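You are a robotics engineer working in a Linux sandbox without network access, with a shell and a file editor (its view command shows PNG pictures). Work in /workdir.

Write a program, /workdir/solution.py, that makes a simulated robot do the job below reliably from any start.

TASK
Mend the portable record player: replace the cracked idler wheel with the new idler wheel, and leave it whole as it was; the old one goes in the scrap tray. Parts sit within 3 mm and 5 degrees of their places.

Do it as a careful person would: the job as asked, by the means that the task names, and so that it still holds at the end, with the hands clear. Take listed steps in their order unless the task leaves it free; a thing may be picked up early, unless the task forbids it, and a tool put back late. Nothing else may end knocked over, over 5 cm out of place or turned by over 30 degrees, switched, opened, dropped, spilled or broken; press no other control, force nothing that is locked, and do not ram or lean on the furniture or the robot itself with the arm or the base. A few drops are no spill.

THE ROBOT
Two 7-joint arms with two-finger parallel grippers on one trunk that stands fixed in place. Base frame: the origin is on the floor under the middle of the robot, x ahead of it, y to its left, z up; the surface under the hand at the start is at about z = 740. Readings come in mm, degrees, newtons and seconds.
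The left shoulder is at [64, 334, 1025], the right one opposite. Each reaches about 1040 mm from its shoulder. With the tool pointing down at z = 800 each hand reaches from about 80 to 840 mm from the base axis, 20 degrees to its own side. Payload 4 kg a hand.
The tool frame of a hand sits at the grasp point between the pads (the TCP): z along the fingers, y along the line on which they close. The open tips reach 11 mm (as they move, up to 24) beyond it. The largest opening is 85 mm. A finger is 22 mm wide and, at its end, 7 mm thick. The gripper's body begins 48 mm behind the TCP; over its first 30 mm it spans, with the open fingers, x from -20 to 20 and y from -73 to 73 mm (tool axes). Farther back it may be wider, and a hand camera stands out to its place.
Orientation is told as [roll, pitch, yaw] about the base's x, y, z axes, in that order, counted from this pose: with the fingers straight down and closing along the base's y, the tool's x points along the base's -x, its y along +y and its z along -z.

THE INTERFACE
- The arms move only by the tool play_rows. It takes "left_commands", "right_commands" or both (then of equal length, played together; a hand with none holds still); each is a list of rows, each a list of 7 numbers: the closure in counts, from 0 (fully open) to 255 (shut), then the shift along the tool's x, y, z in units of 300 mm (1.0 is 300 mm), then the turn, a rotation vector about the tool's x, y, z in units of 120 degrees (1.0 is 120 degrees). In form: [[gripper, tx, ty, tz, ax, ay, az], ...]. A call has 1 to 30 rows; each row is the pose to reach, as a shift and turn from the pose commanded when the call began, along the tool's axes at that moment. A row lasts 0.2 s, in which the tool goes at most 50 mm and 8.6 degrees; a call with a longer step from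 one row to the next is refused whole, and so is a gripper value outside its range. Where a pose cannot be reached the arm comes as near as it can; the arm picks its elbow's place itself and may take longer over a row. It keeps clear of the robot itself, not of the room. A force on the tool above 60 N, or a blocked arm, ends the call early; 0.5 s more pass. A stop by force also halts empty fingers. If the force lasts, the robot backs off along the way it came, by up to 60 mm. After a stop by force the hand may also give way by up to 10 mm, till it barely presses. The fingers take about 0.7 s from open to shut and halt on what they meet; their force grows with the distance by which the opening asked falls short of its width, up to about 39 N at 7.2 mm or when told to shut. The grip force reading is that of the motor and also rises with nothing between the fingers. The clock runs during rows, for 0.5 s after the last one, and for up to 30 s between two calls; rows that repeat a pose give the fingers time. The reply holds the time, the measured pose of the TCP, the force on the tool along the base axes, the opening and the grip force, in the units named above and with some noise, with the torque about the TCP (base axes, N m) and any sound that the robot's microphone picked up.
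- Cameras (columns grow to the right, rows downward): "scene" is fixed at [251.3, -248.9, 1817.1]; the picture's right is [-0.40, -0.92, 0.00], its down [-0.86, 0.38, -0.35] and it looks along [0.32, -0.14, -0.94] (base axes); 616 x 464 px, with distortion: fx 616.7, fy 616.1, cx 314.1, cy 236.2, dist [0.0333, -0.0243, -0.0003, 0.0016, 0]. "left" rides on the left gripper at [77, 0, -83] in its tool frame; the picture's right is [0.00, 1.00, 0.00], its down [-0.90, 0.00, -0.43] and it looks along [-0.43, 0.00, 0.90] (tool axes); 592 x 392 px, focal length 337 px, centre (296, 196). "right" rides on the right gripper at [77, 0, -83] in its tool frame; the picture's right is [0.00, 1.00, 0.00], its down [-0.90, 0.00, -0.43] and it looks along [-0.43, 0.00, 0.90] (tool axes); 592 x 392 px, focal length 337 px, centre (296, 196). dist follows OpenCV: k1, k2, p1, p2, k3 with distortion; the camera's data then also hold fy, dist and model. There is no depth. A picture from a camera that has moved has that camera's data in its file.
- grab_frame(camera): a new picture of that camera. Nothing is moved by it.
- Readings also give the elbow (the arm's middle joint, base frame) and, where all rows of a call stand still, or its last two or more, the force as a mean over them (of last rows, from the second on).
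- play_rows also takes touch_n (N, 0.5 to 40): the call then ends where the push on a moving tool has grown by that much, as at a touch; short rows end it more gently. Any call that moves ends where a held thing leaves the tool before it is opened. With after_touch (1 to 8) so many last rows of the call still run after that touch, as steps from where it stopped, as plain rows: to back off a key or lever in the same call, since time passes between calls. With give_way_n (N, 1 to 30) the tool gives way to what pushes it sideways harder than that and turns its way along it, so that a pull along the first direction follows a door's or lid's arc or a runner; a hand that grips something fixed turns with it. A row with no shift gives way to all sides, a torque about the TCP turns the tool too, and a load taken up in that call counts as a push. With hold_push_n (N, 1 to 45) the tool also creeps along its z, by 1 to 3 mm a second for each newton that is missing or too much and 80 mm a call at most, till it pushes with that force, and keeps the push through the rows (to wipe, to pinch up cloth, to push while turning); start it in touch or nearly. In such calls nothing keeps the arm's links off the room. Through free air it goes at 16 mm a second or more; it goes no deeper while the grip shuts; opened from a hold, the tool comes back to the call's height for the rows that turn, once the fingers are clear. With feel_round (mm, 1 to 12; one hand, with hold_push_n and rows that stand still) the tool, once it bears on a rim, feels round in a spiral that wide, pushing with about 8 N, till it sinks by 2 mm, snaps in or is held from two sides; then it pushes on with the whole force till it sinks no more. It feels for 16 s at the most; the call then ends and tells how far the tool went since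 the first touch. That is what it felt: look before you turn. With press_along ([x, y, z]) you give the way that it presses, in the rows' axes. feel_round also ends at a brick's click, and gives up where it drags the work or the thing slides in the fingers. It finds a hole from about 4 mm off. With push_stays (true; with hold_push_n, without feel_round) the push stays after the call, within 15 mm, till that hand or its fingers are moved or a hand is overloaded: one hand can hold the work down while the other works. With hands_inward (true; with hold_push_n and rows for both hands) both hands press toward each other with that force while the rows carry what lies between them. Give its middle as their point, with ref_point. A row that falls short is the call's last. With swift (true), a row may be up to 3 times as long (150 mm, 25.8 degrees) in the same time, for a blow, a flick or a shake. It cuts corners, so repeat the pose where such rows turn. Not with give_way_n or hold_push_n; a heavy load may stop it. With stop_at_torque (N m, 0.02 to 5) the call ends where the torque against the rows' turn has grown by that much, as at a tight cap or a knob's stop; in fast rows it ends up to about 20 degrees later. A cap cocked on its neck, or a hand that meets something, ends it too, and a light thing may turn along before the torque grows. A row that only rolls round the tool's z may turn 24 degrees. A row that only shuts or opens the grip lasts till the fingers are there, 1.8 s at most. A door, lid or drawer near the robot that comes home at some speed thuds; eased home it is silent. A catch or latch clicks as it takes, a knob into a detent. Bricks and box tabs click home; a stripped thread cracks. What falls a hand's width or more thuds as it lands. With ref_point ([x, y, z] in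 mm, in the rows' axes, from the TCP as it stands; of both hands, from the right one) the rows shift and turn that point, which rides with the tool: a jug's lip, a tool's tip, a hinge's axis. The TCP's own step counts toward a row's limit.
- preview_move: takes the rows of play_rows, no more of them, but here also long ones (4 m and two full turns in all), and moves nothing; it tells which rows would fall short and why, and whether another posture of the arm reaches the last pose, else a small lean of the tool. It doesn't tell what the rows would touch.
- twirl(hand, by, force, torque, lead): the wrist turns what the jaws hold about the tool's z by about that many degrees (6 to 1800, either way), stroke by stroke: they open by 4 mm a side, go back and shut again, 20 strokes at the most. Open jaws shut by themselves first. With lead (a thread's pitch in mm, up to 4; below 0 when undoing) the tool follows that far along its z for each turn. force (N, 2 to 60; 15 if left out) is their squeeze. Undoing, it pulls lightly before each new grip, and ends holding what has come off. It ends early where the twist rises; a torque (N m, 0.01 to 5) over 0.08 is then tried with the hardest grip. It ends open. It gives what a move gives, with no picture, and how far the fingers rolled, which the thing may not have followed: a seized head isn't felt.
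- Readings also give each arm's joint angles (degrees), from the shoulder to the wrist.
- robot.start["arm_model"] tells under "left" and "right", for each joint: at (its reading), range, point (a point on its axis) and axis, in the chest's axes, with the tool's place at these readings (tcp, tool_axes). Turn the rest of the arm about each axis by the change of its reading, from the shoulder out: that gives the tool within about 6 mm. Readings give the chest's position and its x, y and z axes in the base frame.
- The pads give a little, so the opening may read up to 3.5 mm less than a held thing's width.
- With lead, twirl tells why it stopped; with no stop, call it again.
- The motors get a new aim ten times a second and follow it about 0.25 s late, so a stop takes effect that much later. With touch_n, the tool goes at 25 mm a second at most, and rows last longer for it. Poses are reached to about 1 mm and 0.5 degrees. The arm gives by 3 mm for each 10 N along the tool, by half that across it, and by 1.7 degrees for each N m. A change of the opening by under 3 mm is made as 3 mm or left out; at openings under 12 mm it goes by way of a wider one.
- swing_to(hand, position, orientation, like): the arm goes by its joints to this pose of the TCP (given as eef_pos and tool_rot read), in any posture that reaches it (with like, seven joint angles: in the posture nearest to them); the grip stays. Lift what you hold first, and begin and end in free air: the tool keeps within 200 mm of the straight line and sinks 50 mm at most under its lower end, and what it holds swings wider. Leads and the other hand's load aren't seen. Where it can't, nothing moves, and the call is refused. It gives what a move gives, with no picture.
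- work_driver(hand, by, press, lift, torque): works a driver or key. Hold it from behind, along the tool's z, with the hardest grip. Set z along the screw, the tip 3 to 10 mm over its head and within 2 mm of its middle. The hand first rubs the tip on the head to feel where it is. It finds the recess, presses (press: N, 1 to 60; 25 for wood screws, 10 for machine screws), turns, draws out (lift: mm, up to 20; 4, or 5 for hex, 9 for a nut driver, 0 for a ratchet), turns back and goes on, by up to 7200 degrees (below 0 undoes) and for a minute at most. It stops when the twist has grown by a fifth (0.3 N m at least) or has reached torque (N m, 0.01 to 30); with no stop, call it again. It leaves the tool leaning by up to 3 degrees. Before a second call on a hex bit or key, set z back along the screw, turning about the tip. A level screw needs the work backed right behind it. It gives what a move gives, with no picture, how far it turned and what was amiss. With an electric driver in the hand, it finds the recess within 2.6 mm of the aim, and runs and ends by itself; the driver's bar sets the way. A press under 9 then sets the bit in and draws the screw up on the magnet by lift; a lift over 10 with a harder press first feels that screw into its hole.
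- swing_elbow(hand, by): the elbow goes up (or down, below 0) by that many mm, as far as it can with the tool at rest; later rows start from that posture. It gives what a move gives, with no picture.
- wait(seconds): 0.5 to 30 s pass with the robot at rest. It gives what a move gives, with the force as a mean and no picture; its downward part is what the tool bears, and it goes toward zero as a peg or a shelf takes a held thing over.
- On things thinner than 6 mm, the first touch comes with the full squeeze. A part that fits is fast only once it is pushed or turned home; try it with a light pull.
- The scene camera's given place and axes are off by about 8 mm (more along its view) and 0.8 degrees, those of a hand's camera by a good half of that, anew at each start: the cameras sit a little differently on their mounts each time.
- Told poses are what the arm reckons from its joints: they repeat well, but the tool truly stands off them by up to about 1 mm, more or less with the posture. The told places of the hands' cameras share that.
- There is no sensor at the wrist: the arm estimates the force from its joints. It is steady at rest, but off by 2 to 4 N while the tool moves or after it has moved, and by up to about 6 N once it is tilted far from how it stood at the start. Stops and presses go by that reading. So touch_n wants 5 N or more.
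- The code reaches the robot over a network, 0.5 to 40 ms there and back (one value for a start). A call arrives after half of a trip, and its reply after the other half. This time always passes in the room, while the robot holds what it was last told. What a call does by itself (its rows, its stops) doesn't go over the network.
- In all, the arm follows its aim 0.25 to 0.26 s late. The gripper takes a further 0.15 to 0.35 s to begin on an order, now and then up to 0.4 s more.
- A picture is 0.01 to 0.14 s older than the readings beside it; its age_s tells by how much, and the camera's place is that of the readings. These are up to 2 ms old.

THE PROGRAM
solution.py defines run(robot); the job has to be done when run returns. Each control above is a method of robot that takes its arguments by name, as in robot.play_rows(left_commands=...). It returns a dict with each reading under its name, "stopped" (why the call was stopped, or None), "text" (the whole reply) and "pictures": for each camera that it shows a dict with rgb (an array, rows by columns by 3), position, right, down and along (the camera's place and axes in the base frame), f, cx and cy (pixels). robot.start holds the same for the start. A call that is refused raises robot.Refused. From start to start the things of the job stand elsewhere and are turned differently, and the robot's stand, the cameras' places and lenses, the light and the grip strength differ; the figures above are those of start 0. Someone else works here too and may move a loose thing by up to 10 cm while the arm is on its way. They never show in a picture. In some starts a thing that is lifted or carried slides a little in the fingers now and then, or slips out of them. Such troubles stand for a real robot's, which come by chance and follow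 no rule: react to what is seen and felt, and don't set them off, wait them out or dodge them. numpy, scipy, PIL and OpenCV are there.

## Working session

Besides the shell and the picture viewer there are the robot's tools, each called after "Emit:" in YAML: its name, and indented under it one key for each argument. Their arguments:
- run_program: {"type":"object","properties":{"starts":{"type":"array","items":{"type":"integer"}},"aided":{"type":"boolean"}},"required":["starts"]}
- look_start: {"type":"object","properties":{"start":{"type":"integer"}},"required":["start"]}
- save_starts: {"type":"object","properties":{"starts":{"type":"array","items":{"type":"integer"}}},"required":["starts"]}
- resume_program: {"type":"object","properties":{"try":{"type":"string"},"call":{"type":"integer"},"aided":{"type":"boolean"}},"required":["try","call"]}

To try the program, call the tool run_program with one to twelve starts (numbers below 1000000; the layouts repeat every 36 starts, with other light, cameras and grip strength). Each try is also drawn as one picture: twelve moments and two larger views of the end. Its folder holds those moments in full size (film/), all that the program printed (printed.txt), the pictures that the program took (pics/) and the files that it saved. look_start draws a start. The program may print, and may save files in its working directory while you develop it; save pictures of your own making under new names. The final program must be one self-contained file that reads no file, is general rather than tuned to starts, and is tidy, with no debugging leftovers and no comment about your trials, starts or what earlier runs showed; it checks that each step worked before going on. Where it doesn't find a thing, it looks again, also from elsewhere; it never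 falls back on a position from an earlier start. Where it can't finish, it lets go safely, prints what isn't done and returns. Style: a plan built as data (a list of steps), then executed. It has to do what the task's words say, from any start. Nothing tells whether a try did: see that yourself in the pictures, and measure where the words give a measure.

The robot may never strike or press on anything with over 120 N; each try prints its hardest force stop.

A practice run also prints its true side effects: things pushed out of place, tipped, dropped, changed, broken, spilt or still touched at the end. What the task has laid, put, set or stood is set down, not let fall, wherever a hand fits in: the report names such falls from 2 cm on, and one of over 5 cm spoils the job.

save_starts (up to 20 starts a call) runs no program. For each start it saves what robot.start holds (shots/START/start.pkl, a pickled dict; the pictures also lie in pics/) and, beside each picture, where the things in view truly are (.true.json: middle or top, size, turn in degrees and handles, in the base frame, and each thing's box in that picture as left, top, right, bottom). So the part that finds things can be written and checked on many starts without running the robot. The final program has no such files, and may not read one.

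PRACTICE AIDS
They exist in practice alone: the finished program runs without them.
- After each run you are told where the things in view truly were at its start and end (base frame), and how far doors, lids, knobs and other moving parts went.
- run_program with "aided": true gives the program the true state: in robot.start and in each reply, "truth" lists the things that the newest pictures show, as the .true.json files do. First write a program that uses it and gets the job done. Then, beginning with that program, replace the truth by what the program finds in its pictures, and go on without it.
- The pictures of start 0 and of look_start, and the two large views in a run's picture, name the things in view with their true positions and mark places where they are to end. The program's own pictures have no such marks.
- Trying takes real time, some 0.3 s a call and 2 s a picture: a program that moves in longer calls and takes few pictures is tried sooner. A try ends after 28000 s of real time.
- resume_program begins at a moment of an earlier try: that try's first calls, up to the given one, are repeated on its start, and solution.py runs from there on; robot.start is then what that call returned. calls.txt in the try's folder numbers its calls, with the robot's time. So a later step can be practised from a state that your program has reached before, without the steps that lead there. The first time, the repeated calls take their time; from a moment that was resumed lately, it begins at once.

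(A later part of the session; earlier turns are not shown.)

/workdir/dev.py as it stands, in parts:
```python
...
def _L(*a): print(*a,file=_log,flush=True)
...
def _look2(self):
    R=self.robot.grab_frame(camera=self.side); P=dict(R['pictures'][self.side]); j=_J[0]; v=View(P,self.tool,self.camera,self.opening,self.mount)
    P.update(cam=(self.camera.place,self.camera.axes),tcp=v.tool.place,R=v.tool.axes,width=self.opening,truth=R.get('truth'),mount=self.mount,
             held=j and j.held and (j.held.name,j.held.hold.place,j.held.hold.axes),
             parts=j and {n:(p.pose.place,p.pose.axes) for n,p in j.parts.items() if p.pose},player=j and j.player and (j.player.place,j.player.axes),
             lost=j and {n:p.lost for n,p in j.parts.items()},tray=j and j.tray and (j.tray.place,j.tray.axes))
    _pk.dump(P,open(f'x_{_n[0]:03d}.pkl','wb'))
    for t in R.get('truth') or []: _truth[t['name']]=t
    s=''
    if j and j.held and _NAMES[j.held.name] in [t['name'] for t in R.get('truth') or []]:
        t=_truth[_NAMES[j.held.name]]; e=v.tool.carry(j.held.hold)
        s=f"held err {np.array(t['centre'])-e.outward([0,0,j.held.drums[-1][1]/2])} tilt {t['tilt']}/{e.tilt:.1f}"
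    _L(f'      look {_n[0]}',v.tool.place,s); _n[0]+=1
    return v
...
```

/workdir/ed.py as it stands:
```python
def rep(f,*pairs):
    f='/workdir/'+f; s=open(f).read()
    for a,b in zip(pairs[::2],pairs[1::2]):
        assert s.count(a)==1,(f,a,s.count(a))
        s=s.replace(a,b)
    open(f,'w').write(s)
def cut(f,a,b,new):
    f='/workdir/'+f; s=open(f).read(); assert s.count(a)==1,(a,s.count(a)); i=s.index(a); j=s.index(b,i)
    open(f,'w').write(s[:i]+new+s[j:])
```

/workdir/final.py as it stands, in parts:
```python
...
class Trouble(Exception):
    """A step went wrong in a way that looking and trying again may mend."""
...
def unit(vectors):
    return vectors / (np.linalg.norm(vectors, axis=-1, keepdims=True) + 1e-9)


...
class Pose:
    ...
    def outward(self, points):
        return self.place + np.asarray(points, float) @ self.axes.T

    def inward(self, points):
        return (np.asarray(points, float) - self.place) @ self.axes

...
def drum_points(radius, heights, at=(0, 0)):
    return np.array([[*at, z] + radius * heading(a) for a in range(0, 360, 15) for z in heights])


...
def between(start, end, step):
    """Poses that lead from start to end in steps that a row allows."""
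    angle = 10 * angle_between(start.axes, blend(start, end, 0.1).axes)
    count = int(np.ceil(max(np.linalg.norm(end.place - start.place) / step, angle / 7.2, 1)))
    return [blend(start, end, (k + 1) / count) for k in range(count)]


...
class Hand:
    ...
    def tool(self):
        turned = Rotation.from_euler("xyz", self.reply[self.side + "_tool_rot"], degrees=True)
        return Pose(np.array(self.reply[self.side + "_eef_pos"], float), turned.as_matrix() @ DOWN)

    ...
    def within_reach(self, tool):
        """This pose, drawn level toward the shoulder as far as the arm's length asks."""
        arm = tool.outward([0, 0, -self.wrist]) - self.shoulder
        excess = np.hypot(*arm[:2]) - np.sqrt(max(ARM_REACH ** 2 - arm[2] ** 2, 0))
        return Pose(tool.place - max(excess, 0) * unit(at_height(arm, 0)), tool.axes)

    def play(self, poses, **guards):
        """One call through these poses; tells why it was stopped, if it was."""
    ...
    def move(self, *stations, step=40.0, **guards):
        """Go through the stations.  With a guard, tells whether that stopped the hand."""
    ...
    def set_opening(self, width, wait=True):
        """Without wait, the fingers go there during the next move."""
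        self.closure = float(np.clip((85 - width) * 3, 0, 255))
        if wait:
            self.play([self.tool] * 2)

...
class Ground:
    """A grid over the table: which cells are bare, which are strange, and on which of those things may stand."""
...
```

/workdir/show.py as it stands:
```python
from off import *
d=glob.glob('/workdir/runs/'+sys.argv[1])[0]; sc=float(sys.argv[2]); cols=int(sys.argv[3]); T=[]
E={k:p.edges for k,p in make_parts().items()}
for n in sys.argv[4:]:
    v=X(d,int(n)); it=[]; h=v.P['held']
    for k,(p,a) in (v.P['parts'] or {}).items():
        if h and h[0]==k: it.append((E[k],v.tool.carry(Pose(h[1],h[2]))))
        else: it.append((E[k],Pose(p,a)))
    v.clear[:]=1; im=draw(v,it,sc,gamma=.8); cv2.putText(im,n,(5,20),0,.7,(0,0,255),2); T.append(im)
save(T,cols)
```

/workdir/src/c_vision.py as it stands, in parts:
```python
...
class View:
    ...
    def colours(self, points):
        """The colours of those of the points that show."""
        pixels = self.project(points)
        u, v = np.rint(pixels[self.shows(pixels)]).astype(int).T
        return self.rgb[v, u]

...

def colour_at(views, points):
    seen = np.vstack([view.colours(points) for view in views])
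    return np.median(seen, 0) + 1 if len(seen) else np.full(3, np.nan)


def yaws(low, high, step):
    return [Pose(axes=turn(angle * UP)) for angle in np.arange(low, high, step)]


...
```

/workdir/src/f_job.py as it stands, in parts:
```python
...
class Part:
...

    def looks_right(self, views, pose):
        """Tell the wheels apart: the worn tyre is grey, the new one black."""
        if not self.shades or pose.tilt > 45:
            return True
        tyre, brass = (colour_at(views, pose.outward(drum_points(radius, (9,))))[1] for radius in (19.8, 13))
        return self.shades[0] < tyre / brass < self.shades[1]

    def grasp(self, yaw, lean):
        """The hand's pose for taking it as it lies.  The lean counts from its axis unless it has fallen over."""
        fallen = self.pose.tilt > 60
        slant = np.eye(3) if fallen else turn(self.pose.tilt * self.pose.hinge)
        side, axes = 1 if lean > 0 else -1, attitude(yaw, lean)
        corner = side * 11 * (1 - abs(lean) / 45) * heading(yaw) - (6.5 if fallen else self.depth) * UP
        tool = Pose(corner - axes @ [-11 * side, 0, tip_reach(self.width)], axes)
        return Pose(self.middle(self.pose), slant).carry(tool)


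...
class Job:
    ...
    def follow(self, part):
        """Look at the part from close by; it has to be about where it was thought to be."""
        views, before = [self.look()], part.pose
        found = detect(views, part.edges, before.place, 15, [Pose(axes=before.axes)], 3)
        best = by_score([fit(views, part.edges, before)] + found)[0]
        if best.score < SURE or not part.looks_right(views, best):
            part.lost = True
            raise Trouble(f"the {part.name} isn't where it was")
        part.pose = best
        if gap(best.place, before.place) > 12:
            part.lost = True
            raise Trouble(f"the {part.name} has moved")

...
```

Emit:
run_program:
  starts: [15]
  aided: true

```text
start 15: the program ran to its end; ended at 542 s after 218 calls; force stops 0; side effects: none; picture: runs/016_start15/film.png
truly, at the start (base frame, mm): portable record player middle [498.0, -525.0, 801.0], turned -93.0 degrees; new idler wheel middle [650.0, -256.0, 746.0], turned 120.0 degrees; silver platter middle [505.0, -486.0, 835.0], turned -93.0 degrees; spindle cap middle [505.0, -486.0, 861.0], turned -93.0 degrees; idler scrap top [554.0, -794.0, 744.0], turned -109.0 degrees
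truly, at the end (base frame, mm): portable record player middle [498.0, -525.0, 801.0], turned -93.0 degrees; new idler wheel middle [629.0, -116.0, 746.0], turned -92.0 degrees; silver platter middle [505.0, -486.0, 835.0], turned -93.0 degrees; spindle cap middle [398.0, -801.0, 748.0], turned 177.0 degrees; idler scrap top [554.0, -794.0, 744.0], turned -109.0 degrees; scrap tray middle [554.0, -794.0, 755.0], turned -109.0 degrees
t1: the new wheel isn't where it was
  inspect new wheel  [ 649.7 -256.5  739.9] err [ 0.3  0.5 -0.4] tilt 0/0
  inspect new wheel  [ 623.4 -115.2  752.9] err [ 14.6 -15.8  39.6] tilt 180/115
  inspect new wheel  [ 628.6 -116.3  739.9] err [ 0.4  0.3 -0.4] tilt 0/0
  slid cap [-0.2  0.3 -0.4] 0.1
  inspect cap  [ 409.9 -808.6  751. ] err [ 0.2 -0.1 -0.9] tilt 90/90
  inspect cap  [ 402.8 -795.1  756.9] err [ 0.2  0.1 -0.4] tilt 180/180
  inspect cap  [ 400.3 -798.3  750.9] err [-0.5  0.4 -0.9] tilt 90/90
right cap: the cap doesn't lie right on the table
The player is mended and whole; the old wheel is in the scrap tray.
```

```bash
cd /workdir && sed -n '/TUMBLE/,$p' runs/016_start15/log.txt | grep -v "^      way" | cut -c1-200 | head -150
```

```text
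  >>> TUMBLE new wheel -45 70
  > easiest 63.5
     chosen [ 651.  -248.9  764.9] yaw 263 lean -45 
  > take new wheel
  > untwist
      play 90.7 25  [ 595.9 -262.1  839.4] 236 w 63.5 F [2.1, -1.0, 1.8] J [ 16  68 -10  42  30 103  32]  
      play 92.6 7  [ 650.9 -248.2  839.9] 262 w 63.5 F [-0.2, -0.5, 0.8] J [24 70 -7 41 43 98 50]  
  > follow new wheel
      look 12 [ 650.9 -248.2  839.9] 
     new wheel [ 649.6 -256.4  739.9] 1.0  err [ 0.4  0.4 -0.4] tilt 0/0
      play 95.8 13 {'touch_n': 9} [ 650.7 -248.7  789.4] 263 w 63.5 F [-0.1, -1.0, 2.8] J [24 74 -7 42 42 94 47]  
  > follow new wheel
      look 13 [ 650.7 -248.7  789.4] 
  X follow the new wheel isn't where it was
     new wheel [ 649.6 -256.4  739.9] 1.0 lost err [ 0.4  0.4 -0.4] tilt 0/0
  X take the new wheel isn't where it was
  > recover
      play 98.8 12  [ 650.9 -248.9  935.6] 263 w 63.5 F [0.5, 1.9, 1.5] J [ -5  47 -29  60  21  77  62]  
  > untwist
  >>> TUMBLE new wheel -45 70
  > search new wheel
      play 100.3 5  [ 650.9 -248.8 1040. ] 263 w 85.1 F [1.3, 0.2, 2.2] J [ -3  45 -29  45  20  94  66]  
      play 105.3 22  [ 674.7 -237.  1039.9] 104 w 85.1 F [1.5, 2.8, 1.5] J [  9  48   0  34   0  98 -84]  
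      play 108.2 12  [ 685.  -233.8 1040. ] 33 w 85.1 F [-0.4, 0.3, 1.5] J [  12   50   12   31  -10  100 -153]  
      look 14 [ 685.  -233.8 1040. ] 
      play 112.0 16  [ 619.5 -223.4 1040.1] 133 w 85.1 F [1.0, 0.7, 0.8] J [  7  38  -8  54   5  89 -61]  
      look 15 [ 619.5 -223.4 1040.1] 
      play 115.8 16  [ 621.9 -292.5 1039.1] 233 w 85.1 F [0.5, 0.7, 1.2] J [ -9  39 -29  56  18  89  38]  
      look 16 [ 621.9 -292.5 1039.1] 
  > follow_player
  > sightings new wheel
     [(array([ 649.8, -256.9,  744.5]), 0, np.float64(1.0)), (array([ 353.8, -420.3,  829.1]), 23, np.float64(0.57))] cpu 15
  > inspect new wheel
      play 134.7 17  [ 673.7 -224.2  837.3] 233 w 85.1 F [-1.4, 0.7, 0.7] J [ -1  56 -26  60  23  68  30]  
      look 17 [ 673.7 -224.2  837.3] 
      play 139.6 21  [ 676.4 -286.3  958.2] 133 w 85.1 F [0.8, 2.7, 1.9] J [  3  47  -2  52   2  82 -52]  
      look 18 [ 676.4 -286.3  958.2] 
      play 144.4 21  [ 616.5 -278.3  835.8] 32 w 85.1 F [1.0, 1.5, 3.2] J [  18   46   22   80  -19   58 -139]  
      look 19 [ 616.5 -278.3  835.8] 
     new wheel [ 649.7 -256.5  739.9] 0.0  err [ 0.3  0.5 -0.4] tilt 0/0
  > easiest 63.5
     chosen [ 646.8 -249.4  764.9] yaw 293 lean -45 
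  > take new wheel
  > untwist
      play 153.5 30  [ 621.7 -249.   839.3] 183 w 63.2 F [0.0, 3.1, 3.5] J [  4  70 -12  30   8 107  -8]  
      play 157.9 19  [ 647.2 -249.2  840.6] 293 w 63.2 F [0.3, 0.8, 2.7] J [24 55 -9 77 57 70 51]  
  > follow new wheel
      look 20 [ 647.2 -249.2  840.6] 
     new wheel [ 649.9 -256.4  739.9] 1.0  err [ 0.1  0.4 -0.4] tilt 0/0
      play 161.1 13 {'touch_n': 9} [ 647.4 -249.1  790.1] 292 w 63.2 F [2.4, -0.5, 1.5] J [25 60 -8 77 58 67 47]  
  > follow new wheel
      look 21 [ 647.4 -249.1  790.1] 
     new wheel [ 650.4 -257.5  739.9] 0.93  err [-0.4  1.5 -0.4] tilt 0/0
      play 163.1 7 {'touch_n': 9} [ 646.4 -250.6  763.6] 292 w 63.2 F [1.5, 0.7, 3.3] J [25 63 -7 77 59 65 45]  
      play 165.1 2  [ 646.4 -250.4  764.4] 292 w 43.6 F [1.3, 0.5, 2.8] J [25 62 -7 77 59 65 45]  
      look 22 [ 646.4 -250.4  764.4] 
      play 166.9 6  [ 647.2 -250.6  784.3] 292 w 43.6 F [1.4, -0.8, -1.2] J [25 60 -8 77 59 66 46]  
     hold [11.5  0.2 23.2] 0.79 level -45
  > easiest 53.5
     chosen [ 625.  -116.4  760.6] yaw 134 lean 70 
      play 173.9 30  [ 624.5 -116.3  787.1] 134 w 43.6 F [1.5, -1.3, 1.1] J [ 84  98  81  81 -25  46 -85]  
      play 174.8 2  [ 624.9 -116.5  784.6] 134 w 43.6 F [0.9, -1.5, 0.2] J [ 84  99  81  81 -25  47 -85]  
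      look 23 [ 624.9 -116.5  784.6] held err [-0.7 -0.2  1.3] tilt 115/115.2
  > check_hold
      play 176.0 3 {'touch_n': 9} [ 625.7 -116.6  772.8] 134 w 43.6 F [2.3, 0.1, 1.0] J [ 84 100  80  80 -26  47 -87]  
      play 178.8 15 {'touch_n': 6.0} [ 624.8 -116.2  760.6] 134 w 43.6 F [1.4, -0.9, 2.3] J [ 84 101  80  79 -26  47 -87] stopped in row 11 (right hand): the force on  
  > release 739.9
      play 180.2 2  [ 624.8 -116.1  760.8] 134 w 53.3 F [2.2, -1.3, 2.3] J [ 84 101  80  79 -26  47 -87]  
      play 182.1 7  [ 624.7 -116.3  800.6] 134 w 53.3 F [2.3, -1.9, 1.6] J [ 84  97  81  82 -24  47 -85]  
  > bring new wheel table
  > search new wheel
      play 185.0 12  [ 624.5 -115.3 1040.3] 134 w 85.1 F [0.7, 0.8, 3.7] J [ 38  49  54  44 -38 100 -49]  
      play 188.6 15  [ 651.6 -108.9 1039. ] 44 w 85.1 F [1.0, 3.9, 0.2] J [  35   55   65   32  -51  107 -140]  
      look 24 [ 651.6 -108.9 1039. ] 
      play 192.3 16  [ 603.5 -104.9 1040.3] 144 w 85.1 F [-0.9, -0.5, 3.4] J [ 42  46  53  50 -36  97 -39]  
      look 25 [ 603.5 -104.9 1040.3] 
      play 196.1 16  [ 620.2 -172.8 1040. ] 244 w 85.1 F [0.1, 2.2, 0.2] J [ 29  41  34  51 -21  93  60]  
      look 26 [ 620.2 -172.8 1040. ] 
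  > follow_player
  > sightings new wheel
     [(array([ 623.2, -115.2,  749.3]), 2, np.float64(1.0)), (array([ 600. , -358.8,  831.5]), 40, np.float64(0.56)), (array([ 335.7, -411.7,  822.2]), 57, np.float64(0.53)), (array([ 811.2, -138. ,  
  > inspect new wheel
      play 218.3 16  [639.3 -78.  842. ] 246 w 85.1 F [-2.0, 0.3, 1.4] J [ 36  56  30  59 -26  71  58]  
      look 27 [639.3 -78.  842. ] 
      play 222.5 18  [ 657.5 -136.9  841.1] 146 w 85.1 F [-0.7, 1.1, 0.8] J [ 38  60  50  61 -43  76 -28]  
      look 28 [ 657.5 -136.9  841.1] 
      play 226.8 18  [ 595.3 -144.5  841.3] 46 w 85.1 F [0.6, 2.0, 4.3] J [  51   61   69   78  -57   78 -115]  
      look 29 [ 595.3 -144.5  841.3] 
     new wheel [ 623.4 -115.2  752.9] 0.0  err [ 14.6 -15.8  39.6] tilt 180/115
  > take new wheel
  > untwist
  > easiest 63.5
     chosen [ 621.7 -122.6  765.1] yaw 76 lean -45 
      play 232.4 12  [ 621.1 -122.9  839.5] 76 w 64.4 F [-2.1, 0.9, 1.3] J [ 25  55  44  94 -89  78 -46]  
  > follow new wheel
      look 30 [ 621.1 -122.9  839.5] 
     new wheel [ 623.3 -115.4  752.9] 0.98  err [ 14.7 -15.6  39.6] tilt 180/115
      play 235.6 13 {'touch_n': 9} [ 621.5 -122.5  790.2] 76 w 64.1 F [-0.1, 2.7, 2.1] J [ 24  61  42  95 -93  76 -41]  
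  > follow new wheel
      look 31 [ 621.5 -122.5  790.2] 
     new wheel [ 623.5 -114.8  752.9] 0.89  err [ 14.5 -16.2  39.6] tilt 180/115
      play 237.7 7 {'touch_n': 9} [ 622.  -122.   765.3] 76 w 64.1 F [-2.2, 0.4, 2.5] J [ 24  64  42  94 -95  76 -40]  
      play 239.7 2  [ 621.8 -122.1  765.4] 76 w 43.2 F [-1.5, 0.4, 2.2] J [ 24  64  42  94 -95  76 -40]  
      look 32 [ 621.8 -122.1  765.4] 
      play 241.4 6  [ 621.7 -122.3  785.2] 76 w 43.2 F [-1.0, 2.0, 2.2] J [ 24  61  42  94 -93  76 -41]  
     hold [ 2.2  0.1 15.4] 0.62 level 135
  > put_on_table new wheel
  > easiest 53.5
     chosen [ 626.6 -118.1  763. ] yaw 134 lean 70 
      play 246.8 22  [ 626.3 -118.4  787.7] 134 w 43.2 F [0.4, 0.1, 2.1] J [ 84 101  84  81 -31  48 -81]  
      look 33 [ 626.3 -118.4  787.7] held err [-1.   0.5  1.8] tilt 66/65.5
  > check_hold
      play 248.2 4 {'touch_n': 9} [ 626.5 -118.4  774.8] 134 w 43.2 F [1.0, -0.5, -0.1] J [ 84 102  84  80 -31  48 -82]  
      play 251.3 15 {'touch_n': 6.0} [ 626.6 -117.6  761.2] 134 w 43.2 F [0.9, -0.5, 2.8] J [ 84 103  83  79 -31  48 -84] stopped in row 13 (right hand): the force on  
  > release 739.9
      play 252.6 2  [ 626.6 -117.7  761.2] 134 w 53.3 F [0.7, -1.0, 2.2] J [ 84 103  83  79 -31  48 -84]  
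      play 254.5 7  [ 626.5 -117.5  801.2] 134 w 53.3 F [2.6, -0.6, 1.9] J [ 84  99  84  82 -29  48 -81]  
  > search new wheel
      play 257.5 12  [ 626.  -118.1 1040.5] 134 w 85.1 F [0.2, 2.8, 2.8] J [ 39  50  59  44 -41 101 -47]  
      play 261.0 15  [ 651.  -107.9 1039.2] 44 w 85.1 F [-0.2, -0.3, 1.3] J [  36   56   69   33  -55  108 -139]  
      look 34 [ 651.  -107.9 1039.2] 
      play 264.8 16  [ 603.2 -104.3 1040. ] 144 w 85.1 F [-0.5, 0.8, 2.4] J [ 44  47  58  50 -39  98 -38]  
      look 35 [ 603.2 -104.3 1040. ] 
      play 268.5 16  [ 621.  -172.9 1039.9] 244 w 85.1 F [1.1, 1.2, 1.3] J [ 32  42  40  52 -26  93  63]  
      look 36 [ 621.  -172.9 1039.9] 
  > follow_player
  > sightings new wheel
     [(array([ 629. , -116.3,  745.9]), 1, np.float64(1.0)), (array([ 787.5, -115.8,  761.5]), 55, np.float64(0.67)), (array([ 336.4, -410.8,  826.6]), 54, np.float64(0.54))] cpu 14
  > inspect new wheel
      play 286.7 17  [643.8 -79.4 837.3] 246 w 85.1 F [-0.2, 1.4, 2.5] J [ 37  58  35  58 -30  73  59]  
      look 37 [643.8 -79.4 837.3] 
      play 290.9 18  [ 662.2 -139.1  838.7] 146 w 85.1 F [1.9, 2.4, 1.8] J [ 38  62  54  60 -47  77 -26]  
      look 38 [ 662.2 -139.1  838.7] 
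      play 295.2 18  [ 601.9 -144.8  837.8] 46 w 85.1 F [1.4, 2.3, 2.6] J [  50   64   72   77  -60   80 -114]  
      look 39 [ 601.9 -144.8  837.8] 
     new wheel [ 628.6 -116.3  739.9] 0.0  err [ 0.4  0.3 -0.4] tilt 0/0
  > bring cap table
  > take cap
  > untwist
  > easiest 41.3
     chosen [ 505.1 -485.9  879.8] yaw 77 lean 0 
      play 301.7 17  [ 504.4 -485.1  955. ] 77 w 41.9 F [-0.9, 0.9, 2.4] J [ 22  43  74  91 -42  79 -46]  
  > follow cap
      look 40 [ 504.4 -485.1  955. ] 
     cap [ 505.  -485.9  852.9] 0.9  err [-0.  -0.1 -0.4] tilt 0/0
      play 304.9 13 {'touch_n': 9} [ 504.7 -486.1  904.9] 77 w 41.9 F [0.8, 3.4, 1.8] J [ 21  46  71  95 -45  72 -44]  
  > follow cap
      look 41 [ 504.7 -486.1  904.9] 
     cap [ 505.2 -486.   852.9] 0.82  err [-0.2 -0.  -0.4] tilt 0/0
      play 306.9 7 {'touch_n': 9} [ 505.8 -486.5  879.3] 77 w 41.9 F [-0.1, 0.2, 3.1] J [ 20  48  69  97 -48  70 -42]  
```

```bash
cd /workdir && python3 show.py 016_start15 1 3 12 13 21 22 23 27 31 32 33 && grep -n "look\|inspect\|TUMBLE\|chosen\|hold \[" runs/016_start15/log.txt | sed -n '62,140p' | cut -c1-150
```

```text
230:     chosen [ 398.9 -809.7  769. ] yaw 80 lean -32 
236:      look 45 [ 398.5 -810.4  844.9] 
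240:      look 46 [ 399.1 -809.6  792.7] 
244:      look 47 [ 398.4 -810.   769.3] 
246:     hold [ 9.7  0.1 28.6] 1.0 level -32
248:     chosen [ 380.2 -796.7  761.4] yaw 160 lean 60 
251:      look 48 [ 380.3 -796.5  786.8] held err [-0.  -0.1  0.5] tilt 92/91.7
258:  >>> TUMBLE cap -32 60
262:      look 49 [ 443.7 -795.9 1039.5] 
264:      look 50 [ 384.7 -762.5 1040.2] 
266:      look 51 [ 361.7 -826.7 1039.8] 
270:  > inspect cap
273:      look 52 [ 436.8 -786.6  830.5] 
276:      look 53 [ 415.7 -843.2  829.7] 
279:      look 54 [ 362.6 -813.2  829.7] 
282:     chosen [ 408.  -808.   770.5] yaw 161 lean -32 UNREACHABLE
288:      look 55 [ 393.9 -792.9  845.9] 
292:      look 56 [ 396.7 -796.4  794.9] 
296:      look 57 [ 398.1 -797.2  770.9] 
298:     hold [23.4  7.4  8.8] 0.89 level -122
300:     chosen [ 381.9 -793.3  761.4] yaw 170 lean 60 
303:      look 58 [ 382.6 -793.2  786.2] held err [1.4 6.9 0.4] tilt 172/177.5
314:      look 59 [ 443.9 -796.2 1039.7] 
316:      look 60 [ 384.1 -761.4 1039.3] 
318:      look 61 [ 360.8 -826.3 1040.3] 
322:  > inspect cap
325:      look 62 [ 438.3 -774.9  833.3] 
328:      look 63 [ 416.3 -832.7  832.3] 
331:      look 64 [ 362.7 -802.5  833. ] 
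336:     chosen [ 398.2 -803.   766.6] yaw 60 lean -45 
340:      look 65 [ 398.3 -802.8  842.2] 
344:      look 66 [ 398.4 -803.3  791.4] 
348:      look 67 [ 398.8 -802.6  767. ] 
350:     hold [ 0.4 -0.1 13.9] 0.7 level 135
353:     chosen [ 380.3 -796.9  758.4] yaw 160 lean 70 
356:      look 68 [ 380.4 -796.8  782.4] held err [-0.1 -0.1  1.4] tilt 65/64.9
366:      look 69 [ 444.4 -797.2 1039.1] 
368:      look 70 [ 384.6 -761.2 1040.1] 
370:      look 71 [ 360.8 -827.5 1039.6] 
374:  > inspect cap
377:      look 72 [ 443.4 -779.8  831.3] 
380:      look 73 [ 422.4 -838.6  831.5] 
383:      look 74 [ 369.1 -807.3  830.8] 
393:     chosen [ 412.3 -801.4  770.6] yaw 166 lean -20 
397:      look 75 [ 412.1 -801.1  845.4] 
401:      look 76 [ 412.9 -801.4  796. ] 
405:      look 77 [ 412.3 -801.4  770. ] 
407:     hold [-5.   0.2 22.1] 0.95 level 70
410:     chosen [ 382.1 -797.3  758.4] yaw 160 lean 70 
413:      look 78 [ 382.1 -797.   784. ] held err [ 1.  -0.2 -0.2] tilt 0/0.2
421:      look 79 [ 381.4 -796.9  799.9] 
```

View /tmp/a.png

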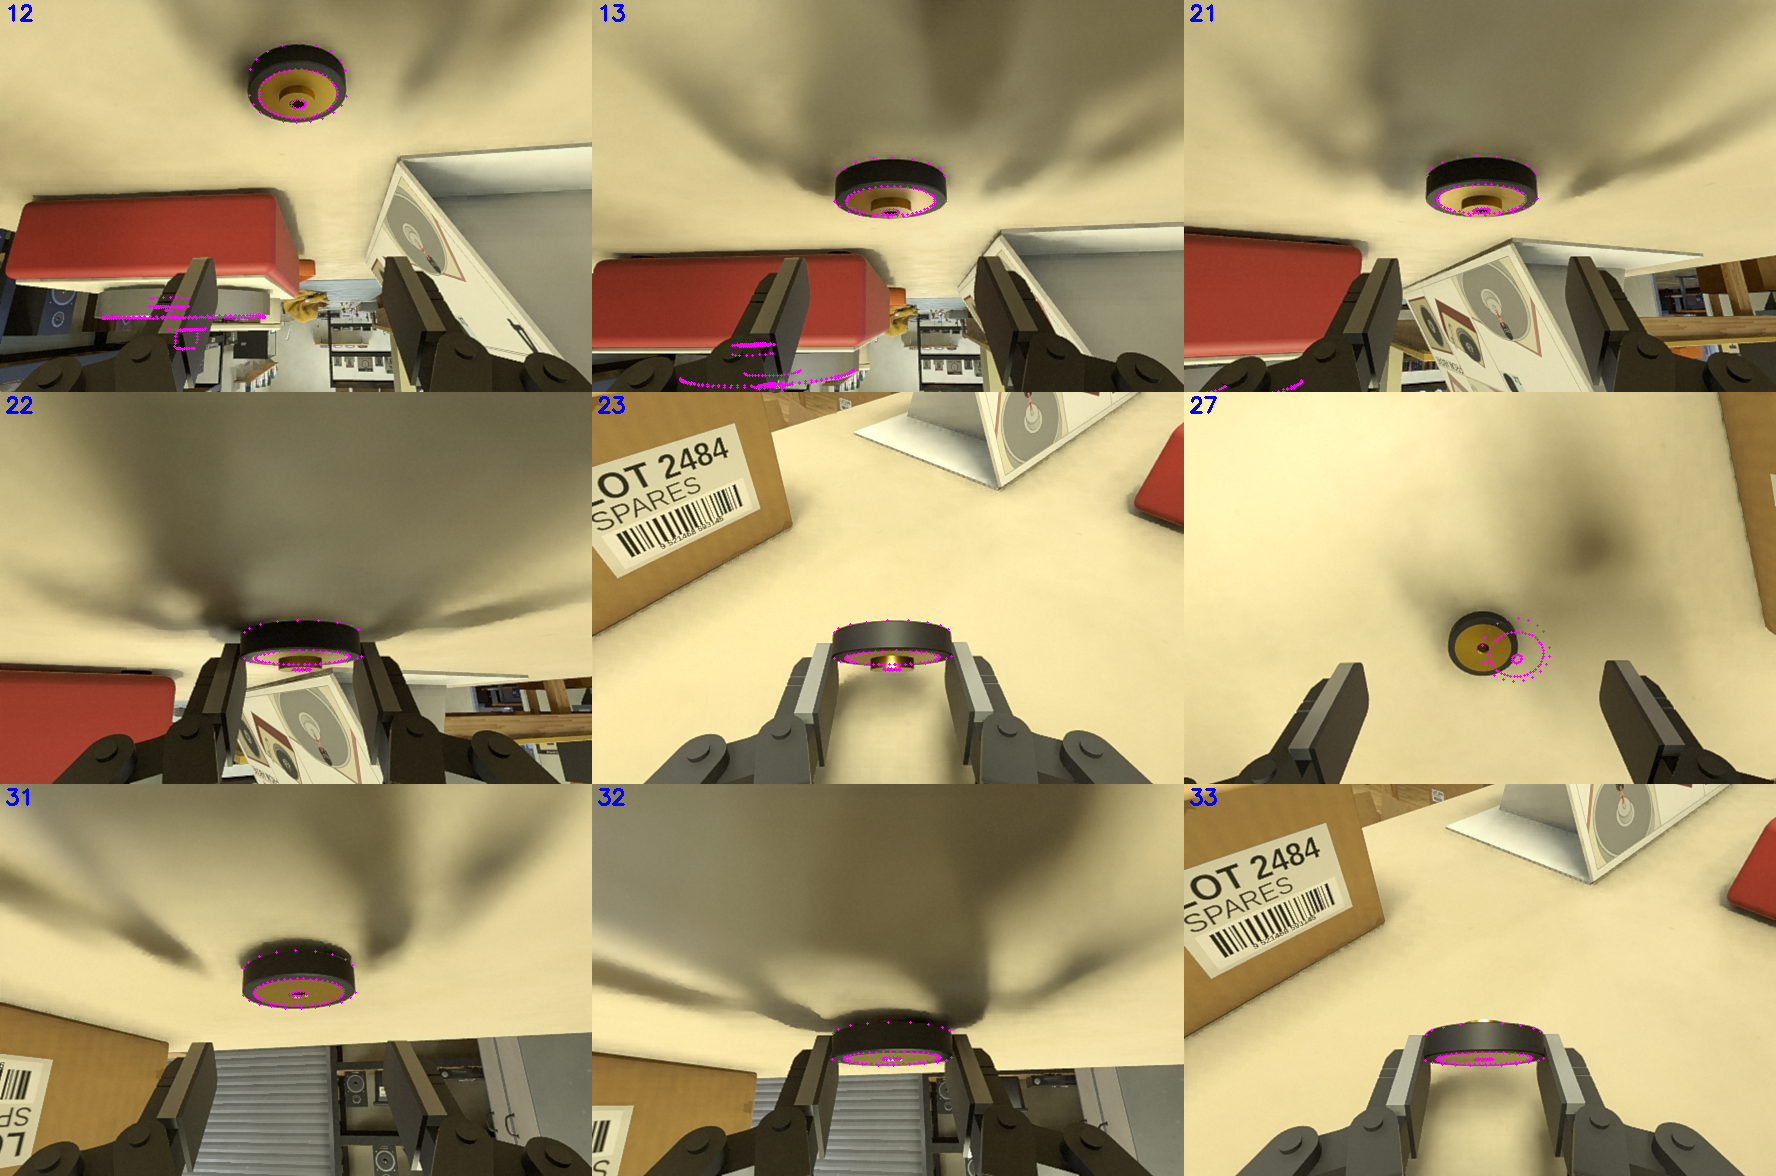

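```bash
cd /workdir && python3 - <<'E'
from ed import *
cut('src/f_job.py','    def looks_right(self','    def grasp(','''    def looks_right(self, view, pose):
        """Tell the wheels apart where their top shows well: the worn tyre is grey, the new one black."""
        if not self.shades or unit(pose.inward(view.camera.place))[2] < 0.65:
            return True
        tyre, brass = (view.colours(pose.outward(drum_points(radius, (9,))))[:, 1] for radius in (19.8, 13))
        return min(len(tyre), len(brass)) < 6 or self.shades[0] < np.median(tyre) / (np.median(brass) + 1) < self.shades[1]

''')
rep('src/f_job.py','not part.looks_right(views, best)','not part.looks_right(views[0], best)')
cut('src/c_vision.py','def colour_at(','def yaws(','')
rep('dev.py',"    for t in R.get('truth') or []: _truth[t['name']]=t","    _truth.clear()\n    for t in R.get('truth') or []: _truth[t['name']]=t")
E
cat > chaos.py <<'E'

_rng=np.random.default_rng(); _drops={}
_lw3=Ground.lowest_way
def _lw4(self,ways,points,solids,headroom):
    w=_lw3(self,ways,points,solids,headroom); j=_J[0]; p=j.held
    key=(p and p.name,j.parts['old wheel'].hold is None)
    if p and _drops.get(key,0)<1 and _rng.random()<CHAOS.get(p.name,0) and len(w)>5:
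        _drops[key]=_drops.get(key,0)+1
        z=np.array([q.place[2] for q in w[:-2]]); pr=(z-z.min()+25)**1.5
        k=_rng.choice(len(z),p=pr/pr.sum()); h=j.hand
        h.move(*map(h.within_reach,w[:k+1]),step=24)
        h.set_opening(p.width+14,wait=False); h.play([h.within_reach(q) for q in between(h.tool,w[k+1],15)][:3]+[h.within_reach(w[k+1])]*0)
        h.play([h.tool]*3); h.set_opening(0)
        m=f'  CHAOS {p.name} at {h.tool.outward(p.hold.place)} player frame {j.player.inward(h.tool.outward(p.hold.place))}'; print(m); _L(m)
        raise Trouble('chaos')
    return w
Ground.lowest_way=_lw4
CHAOS={'cap':1,'platter':1,'old wheel':1,'new wheel':1}
E
./mk.sh chaos.py
```

```text
1339 final.py
```

Emit:
run_program:
  starts: [16,17,18]
  aided: true

```text
start 16: the program ran to its end; ended at 361 s after 153 calls; force stops 0; side effects: none; picture: runs/017_start16/film.png
truly, at the start (base frame, mm): portable record player middle [615.0, -445.0, 801.0], turned -91.0 degrees; new idler wheel middle [579.0, -176.0, 746.0], turned 121.0 degrees; silver platter middle [621.0, -405.0, 835.0], turned -91.0 degrees; spindle cap middle [621.0, -405.0, 861.0], turned -91.0 degrees; idler scrap top [601.0, -715.0, 744.0], turned -88.0 degrees; scrap tray middle [601.0, -715.0, 755.0], turned -88.0 degrees
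truly, at the end (base frame, mm): portable record player middle [615.0, -445.0, 801.0], turned -91.0 degrees; new idler wheel middle [579.0, -176.0, 746.0], turned 121.0 degrees; silver platter middle [621.0, -405.0, 835.0], turned -91.0 degrees; spindle cap middle [618.0, -342.0, 849.0], turned 104.0 degrees; idler scrap top [601.0, -715.0, 744.0], turned -88.0 degrees; leaflet middle [951.0, -334.0, 873.0], turned -105.0 degrees; spares carton middle [915.0, 30.0, 795.0], turned -86.0 degrees
  CHAOS cap at [ 617.4 -390.   880.2] player frame [-15.9  -3.4 140.3]
pull the cap off and lay it aside: chaos
  inspect cap lost [ 617.4 -390.   880.2] err [  0.6  48.  -39.7] tilt 0/180
  inspect cap lost [ 617.4 -390.   880.2] err [  0.6  48.  -39.7] tilt 0/180
  inspect cap  [ 884.2 -254.2  798.7] err [-268.   -87.8   42. ] tilt 12/180
pull the cap off and lay it aside: the cap isn't where it was
  inspect cap  [ 873.2 -254.4  818.8] err [-251.7  -86.5   22.5] tilt 25/180
pull the cap off and lay it aside: the cap isn't where it was
  inspect cap  [ 889.8 -251.2  812.2] err [-268.4  -89.7   29.1] tilt 24/180
pull the cap off and lay it aside: the cap isn't where it was
  inspect cap  [ 912.5 -248.9  820.7] err [-286.3  -92.7   30.5] tilt 105/180
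pull the cap off and lay it aside: the cap isn't where it was
  inspect cap  [ 937.8 -245.9  801.2] err [-319.8  -96.1   39.3] tilt 0/180
pull the cap off and lay it aside: the cap isn't where it was
Not done: pull the cap off and lay it aside; lift the platter off and lay it aside; put the old wheel in the scrap tray; fit the new wheel; put the platter back; put the cap back; press the cap home; check the player and withdraw

start 17: the program ran to its end; ended at 793 s after 372 calls; force stops 0; side effects: none; picture: runs/017_start17/film.png
truly, at the start (base frame, mm): portable record player middle [577.0, -458.0, 801.0], turned -80.0 degrees; new idler wheel middle [567.0, -155.0, 746.0], turned -29.0 degrees; silver platter middle [575.0, -418.0, 835.0], turned -80.0 degrees; spindle cap middle [575.0, -418.0, 861.0], turned -80.0 degrees; idler scrap top [726.0, -744.0, 744.0], turned -102.0 degrees
truly, at the end (base frame, mm): portable record player middle [576.0, -458.0, 801.0], turned -80.0 degrees; new idler wheel middle [542.0, -464.0, 825.0], turned -16.0 degrees; silver platter middle [573.0, -417.0, 835.0], turned -92.0 degrees; spindle cap middle [574.0, -417.0, 861.0], turned -107.0 degrees; cracked idler wheel middle [727.0, -744.0, 750.0], turned 44.0 degrees; idler scrap top [726.0, -744.0, 744.0], turned -102.0 degrees; leaflet middle [834.0, -421.0, 873.0], turned -87.0 degrees
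  CHAOS cap at [ 572.7 -401.3  880.5] player frame [-16.9   0.3 140.1]
pull the cap off and lay it aside: chaos
  inspect cap  [ 574.4 -417.5  853.4] err [-0.4  0.5  0.1] tilt 0/0
  slid cap [ 1.4 -0.2 -1.1] 0.1
  CHAOS platter at [ 587.  -344.1  880. ] player frame [-70.6  24.5 139.6]
lift the platter off and lay it aside: chaos
  inspect platter  [ 584.5 -348.   825.5] err [-0.6 -0.  -0.7] tilt 17/17
  !  ['heard: thud']
  CHAOS old wheel at [ 581.4 -592.4  879.7] player frame [172.8 -25.1 139.3]
put the old wheel in the scrap tray: chaos
  inspect old wheel  [ 624.1 -742.   740.4] err [-0.1  1.  -0.9] tilt 0/0
  !  ['heard: thud']
  CHAOS new wheel at [ 515.1 -288.4  831. ] player frame [-138.1  -36.4   90.6]
fit the new wheel: chaos
  inspect new wheel  [ 557.3 -267.9  740.4] err [-1.3 -0.1 -0.9] tilt 0/0
  slid new wheel [ 1.1 -0.3 -2.5] 0.1
  ! stopped in row 6 (right hand): the held thing left the tool; the commanded pose is now the measured one []
put the platter back: the arm was stopped: stopped in row 6 (right hand): the held thing left the tool; the commanded pose is now the measured one
  inspect platter  [528.2  11.6 740.4] err [-1.2 -0.6 -0.4] tilt 0/0
  CHAOS platter at [ 563.7 -328.2  880.1] player frame [-90.4   4.4 139.7]
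put the platter back: chaos
  inspect platter  [ 554.8 -259.9  782. ] err [-1.2 -0.2  0.2] tilt 29/30
  slid platter [ 0.4  0.5 -0.9] 0.7
  CHAOS cap at [ 573.6 -417.4  880.2] player frame [ -0.8  -1.7 139.8]
put the cap back: chaos
  inspect cap  [ 566.1 -371.9  858.4] err [-1.1  0.9 -0.9] tilt 180/180
put the cap back: the cap sat askew in the hand and has to be taken afresh
  inspect cap  [ 479.6 -224.7  751.5] err [-1.2  0.2 -1.4] tilt 90/90
put the cap back: the cap sat askew in the hand and has to be taken afresh
The player is mended and whole; the old wheel is in the scrap tray.

start 18: the program ran to its end; ended at 456 s after 179 calls; force stops 0; side effects: none; picture: runs/017_start18/film.png
truly, at the start (base frame, mm): portable record player middle [604.0, -411.0, 801.0], turned -119.0 degrees; new idler wheel middle [616.0, -137.0, 746.0], turned -124.0 degrees; silver platter middle [627.0, -378.0, 835.0], turned -119.0 degrees; spindle cap middle [627.0, -378.0, 861.0], turned -119.0 degrees; idler scrap top [730.0, -739.0, 744.0], turned -53.0 degrees
truly, at the end (base frame, mm): portable record player middle [604.0, -411.0, 801.0], turned -119.0 degrees; new idler wheel middle [616.0, -137.0, 746.0], turned -124.0 degrees; silver platter middle [620.0, -354.0, 856.0], turned -119.0 degrees; spindle cap middle [464.0, -253.0, 748.0], turned 166.0 degrees; idler scrap top [730.0, -739.0, 744.0], turned -53.0 degrees; leaflet middle [936.0, -334.0, 873.0], turned -86.0 degrees
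  CHAOS cap at [ 608.9 -330.1  879.4] player frame [-32.9 -39.3 139.3]
pull the cap off and lay it aside: chaos
  inspect cap  [ 609.8 -335.5  841.1] err [-0.8 -0.5 -0.6] tilt 0/0
  CHAOS platter at [ 616.  -341.1  879.6] player frame [-26.6 -27.8 139.5]
lift the platter off and lay it aside: chaos
  inspect platter  [ 621.7 -358.5  841. ] err [-0.2 -0.4 -1.2] tilt 18/18
lift the platter off and lay it aside: the platter isn't where it was
  inspect platter  [ 621.7 -358.5  841.1] err [-0.1 -0.4 -1.3] tilt 18/18
lift the platter off and lay it aside: the platter isn't where it was
  inspect platter  [ 621.6 -358.5  841. ] err [-0.1 -0.4 -1.2] tilt 18/18
lift the platter off and lay it aside: the platter isn't where it was
  inspect platter  [ 621.6 -358.4  841.1] err [-0.1 -0.5 -1.3] tilt 18/18
lift the platter off and lay it aside: the platter isn't where it was
  inspect platter  [ 621.6 -358.5  841. ] err [-0.1 -0.4 -1.2] tilt 18/18
lift the platter off and lay it aside: the platter isn't where it was
Not done: lift the platter off and lay it aside; put the old wheel in the scrap tray; fit the new wheel; put the platter back; put the cap back; press the cap home; check the player and withdraw
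```

```bash
cd /workdir && sed -n '/CHAOS/,$p' runs/017_start16/log.txt | grep -v "^      way\|^      play" | cut -c1-260 | head -70; sed -n '/CHAOS platter/,$p' runs/017_start18/log.txt | grep -v "^      way" | cut -c1-200 | head -50
```

```text
  CHAOS cap at [ 617.4 -390.   880.2] player frame [-15.9  -3.4 140.3]
  X put_on_table chaos
  X bring chaos
  > recover
  > untwist
  > bring cap table
  > search cap
      look 15 [ 659.8 -374.9 1040.1] 
      look 16 [ 595.3 -350.3 1039.8] 
      look 17 [ 582.4 -418.8 1039.5] 
  > follow_player
  > sightings cap
     [(array([ 638.8, -757.8,  775.5]), 41, np.float64(0.82)), (array([ 638.8, -788.7,  745.2]), 85, np.float64(0.65)), (array([ 633.8, -552. ,  882.3]), 57, np.float64(0.64)), (array([ 618.6, -349.5,  846.7]), 88, np.float64(0.62)), (array([ 802.7, -476.5,  8
  > inspect cap
      look 18 [ 644.  -718.5  856.8] 
      look 19 [ 612.1 -763.7  856.6] 
      look 20 [ 599.8 -764.6  856.7] 
     cap [ 617.4 -390.   880.2] 0.78 lost err [  0.6  48.  -39.7] tilt 0/180
  > inspect cap
      look 21 [ 635.5 -741.9  825.8] 
      look 22 [ 601.7 -784.8  826.2] 
      look 23 [ 596.2 -792.2  826.6] 
     cap [ 617.4 -390.   880.2] 0.78 lost err [  0.6  48.  -39.7] tilt 0/180
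  > untwist
      look 24 [ 479.9 -699.9 1119.4] 
      look 25 [ 509.4 -429.7 1119.7] 
      look 26 [ 540.9 -199.8 1120.7] 
      look 27 [ 480.1  -80.3 1120.1] 
      look 28 [ 519.5 -450.  1120.1] 
  > sightings cap
     [(array([ 933.6, -222.7,  779.6]), 7, np.float64(1.0)), (array([ 616.6, -343.5,  850.8]), 178, np.float64(0.9)), (array([ 328.7, -607.7,  772.1]), 92, np.float64(0.77))] cpu 10
  > inspect cap
      look 29 [ 682.  -235.8 1049.8] 
      look 30 [ 686.7 -278.1 1051.1] 
      look 31 [ 685.1 -267.3 1050.8] 
     cap [ 884.2 -254.2  798.7] 0.0  err [-268.   -87.8   42. ] tilt 12/180
  > take cap
  > untwist
  > easiest 41.3
     chosen [ 887.6 -254.2  827.5] yaw 0 lean -2 UNREACHABLE
  > follow cap
      look 32 [ 755.7 -267.   902.3] 
  X follow the cap isn't where it was
     cap [ 884.2 -254.2  798.7] 0.0 lost err [-268.   -87.8   42. ] tilt 12/180
  X take the cap isn't where it was
  X bring the cap isn't where it was
  > recover
  > untwist
  > bring cap table
  > search cap
      look 33 [ 690.4 -259.2 1039.5] 
      look 34 [ 687.9 -244.4 1039.8] 
      look 35 [ 694.5 -298.4 1040.2] 
  > follow_player
  > sightings cap
     [(array([ 882.9, -256.1,  811.5]), 12, np.float64(1.0)), (array([ 616.9, -343.1,  850.6]), 179, np.float64(0.91)), (array([ 726.8, -333.8,  770.4]), 86, np.float64(0.64)), (array([ 597.7, -537.8,  845.5]), 89, np.float64(0.6)), (array([ 582.7, -569.4,  81
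  > inspect cap
      look 36 [ 683.2 -253.9 1050.2] 
      look 37 [ 688.3 -299.5 1050.7] 
      look 38 [ 687.8 -288.4 1050.9] 
     cap [ 873.2 -254.4  818.8] 0.0  err [-251.7  -86.5   22.5] tilt 25/180
  > take cap
  > untwist
  > easiest 41.3
     chosen [ 862.2 -257.9  843.1] yaw 18 lean -25 
  > follow cap
      look 39 [ 861.2 -257.6  918.6] 
  X follow the cap isn't where it was
     cap [ 873.2 -254.4  818.8] 0.0 lost err [-251.7  -86.5   22.5] tilt 25/180
  X take the cap isn't where it was
  CHAOS platter at [ 616.  -341.1  879.6] player frame [-26.6 -27.8 139.5]
  X put_on_table chaos
  X bring chaos
  > recover
      play 186.0 2  [ 615.9 -341.   926.8] 51 w 0.0 F [-1.3, -0.1, -2.0] J [  11   40   23   74  -15   70 -117]  
      play 187.7 2  [ 615.9 -341.   926.8] 51 w 47.3 F [-1.2, -0.2, -2.0] J [  11   40   23   74  -15   70 -117]  
      play 188.8 3  [ 615.9 -341.1  935.4] 51 w 47.3 F [0.5, 0.2, -2.4] J [  11   39   23   73  -15   71 -117]  
  > untwist
  > bring platter table
  > search platter
      play 190.3 5  [ 616.  -341.6 1040.4] 51 w 85.3 F [-0.7, 2.4, -3.4] J [  10   36   24   59  -14   88 -118]  
      play 192.1 6  [ 657.2 -322.5 1039.3] 25 w 85.3 F [-0.8, 0.8, -2.0] J [  11   44   29   46  -20   95 -146]  
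      look 29 [ 657.2 -322.5 1039.3] 
      play 195.8 16  [ 590.5 -303.5 1040.7] 124 w 85.3 F [1.3, -0.5, -1.3] J [  7  31   8  65  -5  84 -55]  
      look 30 [ 590.5 -303.5 1040.7] 
      play 199.6 16  [ 583.9 -372.6 1039.9] 224 w 85.3 F [-0.2, 1.7, -1.3] J [-12  31 -13  66   7  83  44]  
      look 31 [ 583.9 -372.6 1039.9] 
  > follow_player
  > sightings platter
     [(array([ 619.2, -350.8,  865. ]), 17, np.float64(1.0))] cpu 16
  > inspect platter
      play 217.6 8  [ 647.7 -323.4 1020.5] 223 w 85.3 F [-1.4, -0.5, -2.4] J [ -4  41 -12  52   8  88  39]  
      look 32 [ 647.7 -323.4 1020.5] 
      play 221.8 18  [ 641.7 -383.8 1021.4] 124 w 85.3 F [0.8, 0.4, -3.0] J [ -1  40  10  54  -6  87 -47]  
      look 33 [ 641.7 -383.8 1021.4] 
      play 226.1 18  [ 582.7 -366.5 1021. ] 23 w 85.3 F [-0.4, -0.3, -1.6] J [  14   33   33   70  -17   82 -139]  
      look 34 [ 582.7 -366.5 1021. ] 
     platter [ 621.7 -358.5  841. ] 0.0  err [-0.2 -0.4 -1.2] tilt 18/18
  > take platter
  > untwist
  > easiest 57.0
     chosen [ 617.5 -345.   885.7] yaw 107 lean 18 
      play 232.4 17  [ 617.4 -345.   960.7] 107 w 57.1 F [0.3, -1.5, -2.9] J [ 17  36  17  76   8  66 -80]  
  > follow platter
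      look 35 [ 617.4 -345.   960.7] 
     platter [ 621.6 -358.6  841. ] 0.84  err [-0.  -0.3 -1.2] tilt 18/18
      play 235.6 13 {'touch_n': 9} [ 617.9 -345.4  909.9] 108 w 57.1 F [-1.4, 0.8, -1.5] J [ 18  38  17  82   8  57 -81]  
  > follow platter
      look 36 [ 617.9 -345.4  909.9] 
  X follow the platter isn't where it was
     platter [ 621.6 -358.6  841. ] 0.84 lost err [-0.  -0.3 -1.2] tilt 18/18
  X take the platter isn't where it was
  X bring the platter isn't where it was
  > recover
      play 237.2 5  [ 617.9 -345.4  935.8] 108 w 57.1 F [-1.1, 0.3, -0.5] J [  3  39   9  72  -6  70 -67]  
  > untwist
  > bring platter table
  > search platter
      play 238.7 5  [ 617.5 -345.9 1040.6] 108 w 85.3 F [0.2, -0.6, -1.0] J [  3  35  10  58  -5  87 -67]  
      play 242.0 14  [ 663.2 -341.1 1039.9] 22 w 85.3 F [0.0, 0.7, -1.9] J [   8   44   27   44  -19   95 -148]  
```

```bash
cd /workdir && python3 show.py 017_start16 1 3 15 16 17 25 26 29 && cp /tmp/a.png /tmp/b.png && python3 show.py 017_start18 1 3 32 35 36 && python3 -c "
import cv2,numpy as np
cv2.imwrite('/tmp/a.png',np.vstack([cv2.imread('/tmp/b.png'),cv2.imread('/tmp/a.png')]))"
```

```text
(no output)
```

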